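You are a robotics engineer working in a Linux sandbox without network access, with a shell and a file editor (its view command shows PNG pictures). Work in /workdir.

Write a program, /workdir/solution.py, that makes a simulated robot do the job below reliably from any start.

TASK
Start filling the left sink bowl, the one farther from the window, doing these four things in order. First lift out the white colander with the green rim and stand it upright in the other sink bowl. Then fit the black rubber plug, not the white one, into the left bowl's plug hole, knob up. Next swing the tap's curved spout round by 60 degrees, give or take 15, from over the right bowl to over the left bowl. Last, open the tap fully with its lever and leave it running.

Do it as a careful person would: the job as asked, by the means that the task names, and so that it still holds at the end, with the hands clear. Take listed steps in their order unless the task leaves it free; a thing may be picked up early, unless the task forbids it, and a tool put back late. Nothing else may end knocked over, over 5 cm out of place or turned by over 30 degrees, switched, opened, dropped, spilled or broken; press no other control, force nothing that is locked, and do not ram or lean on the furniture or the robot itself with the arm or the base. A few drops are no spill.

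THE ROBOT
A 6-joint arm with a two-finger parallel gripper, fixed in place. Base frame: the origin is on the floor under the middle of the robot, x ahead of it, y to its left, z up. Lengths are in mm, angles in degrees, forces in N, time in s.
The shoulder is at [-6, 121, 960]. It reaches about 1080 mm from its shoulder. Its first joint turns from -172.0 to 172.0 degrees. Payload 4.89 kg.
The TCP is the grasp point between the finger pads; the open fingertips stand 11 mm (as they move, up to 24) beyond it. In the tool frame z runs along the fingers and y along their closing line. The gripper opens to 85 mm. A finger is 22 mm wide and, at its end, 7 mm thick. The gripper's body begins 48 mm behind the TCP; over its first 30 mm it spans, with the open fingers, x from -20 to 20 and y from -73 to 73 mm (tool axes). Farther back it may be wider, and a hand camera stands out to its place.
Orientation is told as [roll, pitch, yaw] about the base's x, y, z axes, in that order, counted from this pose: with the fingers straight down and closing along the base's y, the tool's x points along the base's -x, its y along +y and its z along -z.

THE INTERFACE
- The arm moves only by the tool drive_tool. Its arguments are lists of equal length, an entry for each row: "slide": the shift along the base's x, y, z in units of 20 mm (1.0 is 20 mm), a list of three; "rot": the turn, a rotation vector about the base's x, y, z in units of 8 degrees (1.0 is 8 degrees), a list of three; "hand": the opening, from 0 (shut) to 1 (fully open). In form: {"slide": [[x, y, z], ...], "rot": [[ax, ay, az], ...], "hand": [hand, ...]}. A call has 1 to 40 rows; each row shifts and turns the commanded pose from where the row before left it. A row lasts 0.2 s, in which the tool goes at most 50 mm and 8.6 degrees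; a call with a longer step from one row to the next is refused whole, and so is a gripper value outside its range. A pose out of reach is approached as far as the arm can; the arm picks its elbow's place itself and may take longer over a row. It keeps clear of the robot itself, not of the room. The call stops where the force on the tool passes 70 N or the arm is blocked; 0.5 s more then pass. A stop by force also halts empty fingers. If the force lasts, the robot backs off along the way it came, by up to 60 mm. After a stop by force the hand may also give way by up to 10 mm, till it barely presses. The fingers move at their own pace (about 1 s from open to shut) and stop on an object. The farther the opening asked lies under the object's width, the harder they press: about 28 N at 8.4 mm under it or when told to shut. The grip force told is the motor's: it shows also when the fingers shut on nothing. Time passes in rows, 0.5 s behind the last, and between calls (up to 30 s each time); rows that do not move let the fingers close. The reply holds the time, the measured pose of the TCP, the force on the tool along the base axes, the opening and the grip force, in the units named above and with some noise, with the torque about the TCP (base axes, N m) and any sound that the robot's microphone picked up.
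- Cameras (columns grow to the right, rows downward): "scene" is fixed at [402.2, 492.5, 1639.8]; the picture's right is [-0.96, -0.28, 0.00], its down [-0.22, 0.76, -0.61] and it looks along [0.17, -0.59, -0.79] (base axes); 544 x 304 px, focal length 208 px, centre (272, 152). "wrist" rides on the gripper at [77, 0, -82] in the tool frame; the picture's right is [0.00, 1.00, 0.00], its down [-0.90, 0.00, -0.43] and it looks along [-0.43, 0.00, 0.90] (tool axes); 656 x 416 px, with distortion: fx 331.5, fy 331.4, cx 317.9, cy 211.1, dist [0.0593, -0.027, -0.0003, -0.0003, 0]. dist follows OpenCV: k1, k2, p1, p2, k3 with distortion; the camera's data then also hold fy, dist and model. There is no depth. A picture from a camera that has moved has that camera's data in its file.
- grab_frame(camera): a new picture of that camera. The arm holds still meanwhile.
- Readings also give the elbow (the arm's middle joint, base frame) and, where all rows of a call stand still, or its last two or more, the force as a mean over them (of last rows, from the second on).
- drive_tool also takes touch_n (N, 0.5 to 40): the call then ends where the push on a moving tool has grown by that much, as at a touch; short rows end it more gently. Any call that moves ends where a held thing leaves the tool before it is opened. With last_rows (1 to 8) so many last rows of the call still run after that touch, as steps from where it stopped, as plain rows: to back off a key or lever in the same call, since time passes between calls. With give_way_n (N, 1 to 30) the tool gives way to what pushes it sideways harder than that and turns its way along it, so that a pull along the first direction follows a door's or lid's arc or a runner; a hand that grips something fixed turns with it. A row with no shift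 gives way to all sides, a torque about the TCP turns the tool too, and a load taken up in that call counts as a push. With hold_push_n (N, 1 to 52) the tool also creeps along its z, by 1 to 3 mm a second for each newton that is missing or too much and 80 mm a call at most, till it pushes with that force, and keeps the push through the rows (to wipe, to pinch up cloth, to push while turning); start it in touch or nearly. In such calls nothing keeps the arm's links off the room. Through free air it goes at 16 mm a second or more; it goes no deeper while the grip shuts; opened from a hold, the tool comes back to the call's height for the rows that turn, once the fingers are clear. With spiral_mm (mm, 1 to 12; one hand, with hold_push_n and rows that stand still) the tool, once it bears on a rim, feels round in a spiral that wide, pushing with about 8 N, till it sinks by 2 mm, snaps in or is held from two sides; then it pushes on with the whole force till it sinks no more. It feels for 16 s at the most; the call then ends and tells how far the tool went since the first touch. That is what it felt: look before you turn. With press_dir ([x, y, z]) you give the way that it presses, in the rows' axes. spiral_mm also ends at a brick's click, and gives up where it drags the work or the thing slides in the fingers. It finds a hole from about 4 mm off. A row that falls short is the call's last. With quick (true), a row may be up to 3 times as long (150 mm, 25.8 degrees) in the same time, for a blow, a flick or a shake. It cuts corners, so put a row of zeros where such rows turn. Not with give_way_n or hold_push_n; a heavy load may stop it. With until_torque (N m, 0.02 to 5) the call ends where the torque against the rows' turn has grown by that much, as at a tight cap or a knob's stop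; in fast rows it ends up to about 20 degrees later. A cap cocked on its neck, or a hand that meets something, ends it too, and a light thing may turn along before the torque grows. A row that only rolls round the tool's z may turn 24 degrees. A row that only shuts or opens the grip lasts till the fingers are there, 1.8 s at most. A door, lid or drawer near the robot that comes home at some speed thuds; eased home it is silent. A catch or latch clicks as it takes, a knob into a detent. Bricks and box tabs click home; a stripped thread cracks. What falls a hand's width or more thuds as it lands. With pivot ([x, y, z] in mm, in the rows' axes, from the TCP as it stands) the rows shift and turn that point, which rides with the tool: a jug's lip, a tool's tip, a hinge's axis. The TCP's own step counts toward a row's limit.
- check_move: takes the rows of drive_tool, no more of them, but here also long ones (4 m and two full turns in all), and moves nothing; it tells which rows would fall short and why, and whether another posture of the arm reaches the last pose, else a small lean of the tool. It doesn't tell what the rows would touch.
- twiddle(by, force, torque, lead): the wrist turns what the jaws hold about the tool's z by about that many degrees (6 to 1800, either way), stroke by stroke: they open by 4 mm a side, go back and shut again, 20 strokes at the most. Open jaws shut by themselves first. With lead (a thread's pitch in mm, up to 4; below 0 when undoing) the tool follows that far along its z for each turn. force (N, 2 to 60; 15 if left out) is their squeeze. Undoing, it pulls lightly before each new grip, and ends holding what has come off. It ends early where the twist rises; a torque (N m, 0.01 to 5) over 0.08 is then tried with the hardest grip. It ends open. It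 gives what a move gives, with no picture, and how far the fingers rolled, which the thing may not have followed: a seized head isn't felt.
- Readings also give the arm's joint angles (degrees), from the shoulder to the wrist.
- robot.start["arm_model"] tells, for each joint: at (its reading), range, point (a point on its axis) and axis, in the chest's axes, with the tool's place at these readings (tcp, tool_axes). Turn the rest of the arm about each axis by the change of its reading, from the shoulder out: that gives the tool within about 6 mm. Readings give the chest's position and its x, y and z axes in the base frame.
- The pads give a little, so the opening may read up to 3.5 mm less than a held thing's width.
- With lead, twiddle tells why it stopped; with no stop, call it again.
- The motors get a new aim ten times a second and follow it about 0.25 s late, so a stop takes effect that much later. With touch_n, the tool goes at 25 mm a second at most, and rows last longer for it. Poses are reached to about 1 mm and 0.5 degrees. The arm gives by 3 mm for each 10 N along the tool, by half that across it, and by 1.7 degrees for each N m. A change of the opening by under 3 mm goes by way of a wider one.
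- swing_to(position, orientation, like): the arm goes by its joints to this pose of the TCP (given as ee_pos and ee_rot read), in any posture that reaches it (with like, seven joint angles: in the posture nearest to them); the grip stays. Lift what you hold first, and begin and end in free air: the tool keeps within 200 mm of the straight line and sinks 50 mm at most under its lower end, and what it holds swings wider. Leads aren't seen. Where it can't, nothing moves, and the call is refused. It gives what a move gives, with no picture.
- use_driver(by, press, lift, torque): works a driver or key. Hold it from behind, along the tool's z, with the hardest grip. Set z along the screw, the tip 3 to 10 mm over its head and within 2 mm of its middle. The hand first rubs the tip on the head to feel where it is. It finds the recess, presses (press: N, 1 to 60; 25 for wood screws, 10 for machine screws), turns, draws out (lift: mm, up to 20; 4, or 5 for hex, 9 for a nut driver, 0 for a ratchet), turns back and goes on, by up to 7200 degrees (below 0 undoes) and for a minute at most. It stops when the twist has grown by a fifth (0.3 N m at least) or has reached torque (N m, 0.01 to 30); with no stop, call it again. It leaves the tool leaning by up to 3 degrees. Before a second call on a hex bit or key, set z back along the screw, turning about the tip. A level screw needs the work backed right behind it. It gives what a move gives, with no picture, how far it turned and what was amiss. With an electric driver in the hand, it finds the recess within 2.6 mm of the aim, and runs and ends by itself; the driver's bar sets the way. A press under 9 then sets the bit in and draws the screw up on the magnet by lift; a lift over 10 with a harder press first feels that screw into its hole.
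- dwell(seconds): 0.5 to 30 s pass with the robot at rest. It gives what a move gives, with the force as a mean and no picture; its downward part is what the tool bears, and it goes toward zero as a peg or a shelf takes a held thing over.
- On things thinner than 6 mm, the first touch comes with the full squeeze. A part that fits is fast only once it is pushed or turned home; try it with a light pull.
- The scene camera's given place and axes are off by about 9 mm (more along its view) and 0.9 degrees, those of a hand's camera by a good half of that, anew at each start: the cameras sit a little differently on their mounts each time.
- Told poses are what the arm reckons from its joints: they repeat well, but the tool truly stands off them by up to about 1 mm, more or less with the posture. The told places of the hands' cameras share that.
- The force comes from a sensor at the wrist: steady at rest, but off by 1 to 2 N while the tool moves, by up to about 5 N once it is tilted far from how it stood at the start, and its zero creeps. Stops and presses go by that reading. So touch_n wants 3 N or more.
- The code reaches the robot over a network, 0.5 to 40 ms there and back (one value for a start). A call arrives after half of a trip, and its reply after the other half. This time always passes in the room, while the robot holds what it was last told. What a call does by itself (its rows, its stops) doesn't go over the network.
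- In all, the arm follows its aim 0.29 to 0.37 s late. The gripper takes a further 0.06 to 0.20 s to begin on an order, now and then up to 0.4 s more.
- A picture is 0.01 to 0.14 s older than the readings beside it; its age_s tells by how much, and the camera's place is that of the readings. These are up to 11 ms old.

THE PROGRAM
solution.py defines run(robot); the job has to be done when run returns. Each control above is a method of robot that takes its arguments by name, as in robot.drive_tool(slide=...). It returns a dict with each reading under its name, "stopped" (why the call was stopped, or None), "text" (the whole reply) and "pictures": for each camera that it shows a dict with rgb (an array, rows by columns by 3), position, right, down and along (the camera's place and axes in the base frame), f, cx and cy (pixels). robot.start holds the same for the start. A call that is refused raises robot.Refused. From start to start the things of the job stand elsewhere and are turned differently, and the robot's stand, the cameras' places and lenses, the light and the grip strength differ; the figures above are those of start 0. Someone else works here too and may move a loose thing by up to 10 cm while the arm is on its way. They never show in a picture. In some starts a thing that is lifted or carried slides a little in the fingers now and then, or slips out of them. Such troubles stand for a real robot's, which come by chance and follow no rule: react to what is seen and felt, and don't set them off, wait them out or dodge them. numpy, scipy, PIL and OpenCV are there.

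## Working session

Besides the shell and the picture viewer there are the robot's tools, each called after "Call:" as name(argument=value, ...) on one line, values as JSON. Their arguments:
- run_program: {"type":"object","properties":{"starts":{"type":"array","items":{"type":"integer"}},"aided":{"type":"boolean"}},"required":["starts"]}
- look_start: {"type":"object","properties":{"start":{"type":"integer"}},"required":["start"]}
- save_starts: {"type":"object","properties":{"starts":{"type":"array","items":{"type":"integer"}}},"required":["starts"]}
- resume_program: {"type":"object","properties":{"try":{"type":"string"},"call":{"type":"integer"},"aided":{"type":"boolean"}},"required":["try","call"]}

Start 0 reads:
t: 0.0
ee_pos: [278.1, 270.5, 1318.3]
ee_rot: [0.0, 0.0, 0.0]
contact_force: [0.0, 0.0, 0.0]
ft_torque: [0.0, 0.0, 0.0]
grip_width: 85.1
finger_force: 0.0
joint angles: [28.5, -16.5, 0.0, 77.0, 60.5, 90.0, 28.5]
elbow: [-49.0, -51.1, 1366.9]
chest position: [0.0, -0.0, 959.8]
chest axes: [[1.0, -0.0002, 0.0], [0.0002, 1.0, 0.0], [0.0, 0.0, 1.0]]
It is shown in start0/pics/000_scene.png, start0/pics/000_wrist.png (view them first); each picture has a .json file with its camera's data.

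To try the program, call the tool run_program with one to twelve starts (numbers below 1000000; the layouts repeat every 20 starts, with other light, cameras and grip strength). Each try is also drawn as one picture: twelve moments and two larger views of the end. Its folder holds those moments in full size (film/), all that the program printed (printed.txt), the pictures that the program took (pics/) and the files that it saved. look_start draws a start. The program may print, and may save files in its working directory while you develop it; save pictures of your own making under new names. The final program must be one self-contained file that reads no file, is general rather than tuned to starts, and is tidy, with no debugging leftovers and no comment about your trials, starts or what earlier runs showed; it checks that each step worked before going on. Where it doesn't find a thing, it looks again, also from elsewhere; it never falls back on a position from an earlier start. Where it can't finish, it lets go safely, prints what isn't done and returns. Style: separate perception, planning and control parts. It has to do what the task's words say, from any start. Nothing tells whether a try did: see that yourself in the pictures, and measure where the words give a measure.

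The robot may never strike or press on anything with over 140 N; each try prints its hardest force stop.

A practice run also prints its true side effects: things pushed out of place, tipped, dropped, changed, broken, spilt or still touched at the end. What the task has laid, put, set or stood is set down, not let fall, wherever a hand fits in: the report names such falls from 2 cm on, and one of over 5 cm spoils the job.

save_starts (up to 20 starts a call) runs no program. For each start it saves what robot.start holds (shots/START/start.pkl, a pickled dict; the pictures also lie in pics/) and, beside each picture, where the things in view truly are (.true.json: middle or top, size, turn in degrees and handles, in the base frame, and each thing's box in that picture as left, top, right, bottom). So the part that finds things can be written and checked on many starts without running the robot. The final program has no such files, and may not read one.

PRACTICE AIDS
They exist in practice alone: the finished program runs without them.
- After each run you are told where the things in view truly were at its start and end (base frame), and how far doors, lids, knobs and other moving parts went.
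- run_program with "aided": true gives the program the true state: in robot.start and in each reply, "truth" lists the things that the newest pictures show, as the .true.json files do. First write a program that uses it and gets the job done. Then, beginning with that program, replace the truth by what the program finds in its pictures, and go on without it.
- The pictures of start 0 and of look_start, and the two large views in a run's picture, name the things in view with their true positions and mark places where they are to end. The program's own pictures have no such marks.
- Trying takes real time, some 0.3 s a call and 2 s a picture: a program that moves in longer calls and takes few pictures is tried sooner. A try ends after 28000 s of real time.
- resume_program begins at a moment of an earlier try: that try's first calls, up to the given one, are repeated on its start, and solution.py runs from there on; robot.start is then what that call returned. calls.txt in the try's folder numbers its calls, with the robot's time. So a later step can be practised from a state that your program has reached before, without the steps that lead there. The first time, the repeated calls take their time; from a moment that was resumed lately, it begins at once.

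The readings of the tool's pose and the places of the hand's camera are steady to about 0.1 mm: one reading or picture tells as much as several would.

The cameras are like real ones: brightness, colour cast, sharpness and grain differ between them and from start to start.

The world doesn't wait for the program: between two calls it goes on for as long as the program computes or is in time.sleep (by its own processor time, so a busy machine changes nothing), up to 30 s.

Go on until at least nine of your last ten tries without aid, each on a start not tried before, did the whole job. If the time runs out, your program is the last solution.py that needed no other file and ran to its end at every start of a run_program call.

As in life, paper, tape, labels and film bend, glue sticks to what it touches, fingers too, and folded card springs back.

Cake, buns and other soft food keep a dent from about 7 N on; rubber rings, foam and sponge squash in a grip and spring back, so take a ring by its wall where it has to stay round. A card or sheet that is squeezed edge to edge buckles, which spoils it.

```bash
cd /workdir; ls -laR . | head -50; cat start0/pics/*.json
```

```text
.:
total 16
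drwxr-xr-x  4 agent agent 4096 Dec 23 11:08 .
drwxr-xr-x 22 root  root  4096 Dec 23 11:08 ..
drwxr-xr-x  2 agent agent 4096 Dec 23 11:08 pics
drwxr-xr-x  3 agent agent 4096 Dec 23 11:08 start0

./pics:
total 8
drwxr-xr-x 2 agent agent 4096 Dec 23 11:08 .
drwxr-xr-x 4 agent agent 4096 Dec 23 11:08 ..

./start0:
total 12
drwxr-xr-x 3 agent agent 4096 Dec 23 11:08 .
drwxr-xr-x 4 agent agent 4096 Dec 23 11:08 ..
drwxr-xr-x 2 agent agent 4096 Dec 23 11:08 pics

./start0/pics:
total 652
drwxr-xr-x 2 agent agent   4096 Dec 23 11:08 .
drwxr-xr-x 3 agent agent   4096 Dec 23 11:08 ..
-rw-r--r-- 1 agent agent    195 Jan  1  1970 000_scene.json
-rw-r--r-- 1 agent agent 266549 Jan  1  1970 000_scene.png
-rw-r--r-- 1 agent agent    269 Jan  1  1970 000_wrist.json
-rw-r--r-- 1 agent agent 379073 Jan  1  1970 000_wrist.png
{"position": [402.2, 492.5, 1639.8], "right": [-0.9603, -0.279, 0.0], "down": [-0.2205, 0.7589, -0.6127], "along": [0.171, -0.5884, -0.7903], "f": 208.0, "cx": 272.0, "cy": 152.0, "age_s": 0.025}{"position": [202.0, 270.2, 1399.1], "right": [0.0002, 1.0, -0.0002], "down": [0.903, -0.0, 0.4297], "along": [0.4297, -0.0002, -0.903], "f": 331.5, "cx": 317.9, "cy": 211.1, "fy": 331.4, "dist": [0.0593, -0.027, -0.0003, -0.0003, 0], "model": "radial", "age_s": 0.023}
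```

View /workdir/start0/pics/000_scene.png

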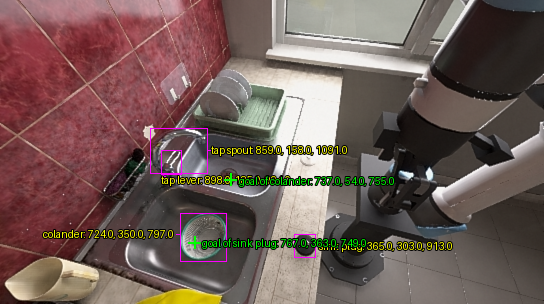

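View /workdir/start0/pics/000_wrist.png

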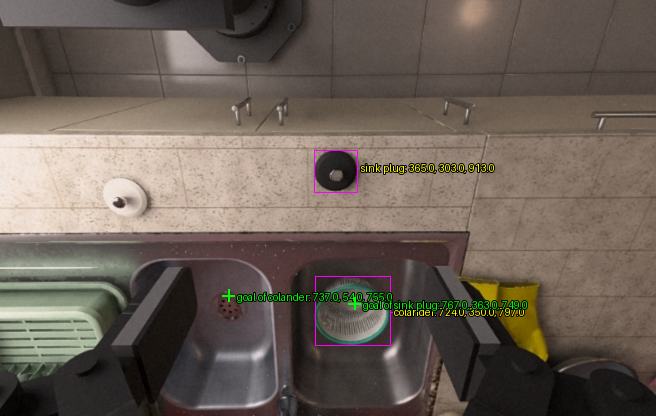

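Call:
save_starts(starts=[0,1,2,3,4,5,6,7,8,9,10,11,12,13,14,15,16,17,18,19])

```text
shots/0: start.pkl, pics/000_scene.true.json, pics/000_wrist.true.json
shots/1: start.pkl, pics/000_scene.true.json, pics/000_wrist.true.json
shots/2: start.pkl, pics/000_scene.true.json, pics/000_wrist.true.json
shots/3: start.pkl, pics/000_scene.true.json, pics/000_wrist.true.json
shots/4: start.pkl, pics/000_scene.true.json, pics/000_wrist.true.json
shots/5: start.pkl, pics/000_scene.true.json, pics/000_wrist.true.json
shots/6: start.pkl, pics/000_scene.true.json, pics/000_wrist.true.json
shots/7: start.pkl, pics/000_scene.true.json, pics/000_wrist.true.json
shots/8: start.pkl, pics/000_scene.true.json, pics/000_wrist.true.json
shots/9: start.pkl, pics/000_scene.true.json, pics/000_wrist.true.json
shots/10: start.pkl, pics/000_scene.true.json, pics/000_wrist.true.json
shots/11: start.pkl, pics/000_scene.true.json, pics/000_wrist.true.json
shots/12: start.pkl, pics/000_scene.true.json, pics/000_wrist.true.json
shots/13: start.pkl, pics/000_scene.true.json, pics/000_wrist.true.json
shots/14: start.pkl, pics/000_scene.true.json, pics/000_wrist.true.json
shots/15: start.pkl, pics/000_scene.true.json, pics/000_wrist.true.json
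shots/16: start.pkl, pics/000_scene.true.json, pics/000_wrist.true.json
shots/17: start.pkl, pics/000_scene.true.json, pics/000_wrist.true.json
shots/18: start.pkl, pics/000_scene.true.json, pics/000_wrist.true.json
shots/19: start.pkl, pics/000_scene.true.json, pics/000_wrist.true.json
```

```bash
cd /workdir; nproc; free -g; python3 -c "import sys,cv2,scipy,numpy;print(sys.version,cv2.__version__,scipy.__version__,numpy.__version__)"; pip list 2>/dev/null | head -50
```

```text
2
               total        used        free      shared  buff/cache   available
Mem:               3           0           3           0           0           3
Swap:              0           0           0
3.13.15 (main, Aug  5 2026, 12:25:43) [GCC 15.3.0] 4.12.0 1.16.1 2.3.5
```

```bash
cd /workdir; ls shots/0 shots/0/pics; cat shots/0/pics/*.true.json; python3 -c "
import pickle,pprint
d=pickle.load(open('shots/0/start.pkl','rb'))
for k,v in d.items():
    if k=='pictures':
        for c,p in v.items(): print(c,{a:(b if a!='rgb' else b.shape) for a,b in p.items()})
    else: print(k); pprint.pprint(v)
"
```

```text
shots/0:
pics
start.pkl

shots/0/pics:
000_scene.json
000_scene.png
000_scene.true.json
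000_wrist.json
000_wrist.png
000_wrist.true.json
{"time_s": 0.0, "things": [{"name": "colander", "centre": [724.0, 350.0, 797.0], "size": [161.0, 157.0, 85.0], "yaw": -90.0, "tilt": 0, "foot_top_z": [755.0, 840.0], "box": [180, 213, 226, 261]}, {"name": "right sink bowl", "top": [737.0, 54.0, 755.0], "size": [180.0, 320.0], "yaw": -90.0}, {"name": "sink plug", "centre": [365.0, 303.0, 913.0], "size": [68.0, 66.0, 27.0], "yaw": -128.0, "tilt": 0, "foot_top_z": [900.0, 927.0], "handles": [[365.0, 303.0, 922.0]], "box": [294, 234, 315, 257]}, {"name": "left plug hole", "top": [767.0, 363.0, 749.0], "size": [72.0, 72.0], "yaw": -90.0}, {"name": "tap spout", "centre": [859.0, 158.0, 1091.0], "handles": [[821.0, 130.0, 1133.0]], "moves": "turns", "axis": [0.0, 0.0, 1.0], "pivot": [921.0, 206.0, 985.0], "now": 62.0, "shut_open": [0.0, 62.0], "box": [150, 128, 207, 173]}, {"name": "tap lever", "centre": [898.0, 185.0, 994.0], "handles": [[910.0, 115.0, 981.0]], "moves": "turns", "axis": [-0.95, -0.11, -0.28], "pivot": [897.0, 199.0, 989.0], "now": -0.0, "shut_open": [0.0, 28.0], "box": [161, 150, 181, 174]}]}{"time_s": 0.0, "things": [{"name": "colander", "centre": [724.0, 350.0, 797.0], "size": [161.0, 157.0, 85.0], "yaw": -90.0, "tilt": 0, "foot_top_z": [755.0, 840.0], "box": [315, 276, 390, 345]}, {"name": "right sink bowl", "top": [737.0, 54.0, 755.0], "size": [180.0, 320.0], "yaw": -90.0}, {"name": "sink plug", "centre": [365.0, 303.0, 913.0], "size": [68.0, 66.0, 27.0], "yaw": -128.0, "tilt": 0, "foot_top_z": [900.0, 927.0], "handles": [[365.0, 303.0, 922.0]], "box": [314, 150, 357, 192]}, {"name": "left plug hole", "top": [767.0, 363.0, 749.0], "size": [72.0, 72.0], "yaw": -90.0}, {"name": "tap spout", "centre": [859.0, 158.0, 1091.0], "handles": [[821.0, 130.0, 1133.0]],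 "moves": "turns", "axis": [0.0, 0.0, 1.0], "pivot": [921.0, 206.0, 985.0], "now": 62.0, "shut_open": [0.0, 62.0]}, {"name": "tap lever", "centre": [898.0, 185.0, 994.0], "handles": [[910.0, 115.0, 981.0]], "moves": "turns", "axis": [-0.95, -0.11, -0.28], "pivot": [897.0, 199.0, 989.0], "now": -0.0, "shut_open": [0.0, 28.0]}]}stopped
None
text
('t: 0.0\n'
 'ee_pos: [278.1, 270.5, 1318.3]\n'
 'ee_rot: [0.0, 0.0, 0.0]\n'
 'contact_force: [0.0, 0.0, 0.0]\n'
 'ft_torque: [0.0, 0.0, 0.0]\n'
 'grip_width: 85.1\n'
 'finger_force: 0.0\n'
 'joint angles: [28.5, -16.5, 0.0, 77.0, 60.5, 90.0, 28.5]\n'
 'elbow: [-49.0, -51.1, 1366.9]\n'
 'chest position: [0.0, -0.0, 959.8]\n'
 'chest axes: [[1.0, -0.0002, 0.0], [0.0002, 1.0, 0.0], [0.0, 0.0, 1.0]]')
t
0.0
ee_pos
[278.1, 270.5, 1318.3]
ee_rot
[0.0, 0.0, 0.0]
contact_force
[0.0, 0.0, 0.0]
ft_torque
[0.0, 0.0, 0.0]
grip_width
85.1
finger_force
0.0
joint angles
[28.5, -16.5, 0.0, 77.0, 60.5, 90.0, 28.5]
elbow
[-49.0, -51.1, 1366.9]
chest position
[0.0, -0.0, 959.8]
chest axes
[[1.0, -0.0002, 0.0], [0.0002, 1.0, 0.0], [0.0, 0.0, 1.0]]
scene {'position': array([ 402.2,  492.5, 1639.8]), 'right': array([-0.9603, -0.279 ,  0.    ]), 'down': array([-0.2205,  0.7589, -0.6127]), 'along': array([ 0.171 , -0.5884, -0.7903]), 'f': 208.0, 'cx': 272.0, 'cy': 152.0, 'age_s': 0.025, 'rgb': (304, 544, 3)}
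wrist {'position': array([ 202. ,  270.2, 1399.1]), 'right': array([ 2.e-04,  1.e+00, -2.e-04]), 'down': array([ 0.903 , -0.    ,  0.4297]), 'along': array([ 4.297e-01, -2.000e-04, -9.030e-01]), 'f': 331.5, 'cx': 317.9, 'cy': 211.1, 'fy': 331.4, 'dist': array([ 0.0593, -0.027 , -0.0003, -0.0003,  0.    ]), 'model': 'radial', 'age_s': 0.023, 'rgb': (416, 656, 3)}
arm_model
{'at': [28.47, -16.5, 0.0, 77.01, 60.51, 90.0, 28.48],
 'axis': [[0.0, 0.0, 1.0],
          [-0.4767, 0.879, 0.0],
          [0.0, 0.0, 0.0],
          [-0.4767, 0.879, 0.0],
          [0.4767, -0.879, 0.0],
          [-0.879, -0.4767, 0.0],
          [0.0, 0.0, -1.0]],
 'point': [[60.0, 0.0, 0.0],
           [-5.8, 121.3, 0.0],
           [-5.8, 121.3, 0.0],
           [-49.4, -51.4, 407.5],
           [250.5, 111.3, 600.4],
           [190.0, 222.9, 600.4],
           [277.9, 270.6, 500.4]],
 'range': [[-170.0, 170.0],
           [-95.0, 112.0],
           [0.0, 0.0],
           [2.0, 164.0],
           [-66.0, 273.0],
           [-170.0, 170.0],
           [-175.0, 175.0]],
 'slides': [False, False, False, False, False, False, False],
 'tcp': [277.9, 270.6, 358.4],
 'tool_axes': [[-1.0, 0.0001, 0.0], [0.0001, 1.0, 0.0], [0.0, 0.0, -1.0]]}
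```

```bash
cd /workdir; mkdir -p dev; cat > dev/mont.py <<'E'
import pickle,numpy as np,cv2
for cam in ('scene','wrist'):
  for part in range(2):
    ims=[]
    for s in range(part*10,part*10+10):
        d=pickle.load(open(f'shots/{s}/start.pkl','rb'))
        im=d['pictures'][cam]['rgb'][:,:,::-1].copy()
        cv2.putText(im,str(s),(5,20),0,0.7,(0,255,255),2)
        ims.append(im)
    ims+= [ims[0]*0]*2
    cv2.imwrite(f'dev/m_{cam}{part}.png',np.vstack([np.hstack(ims[i*3:i*3+3]) for i in range(4)]))
E
python3 dev/mont.py
```

```text
(no output)
```

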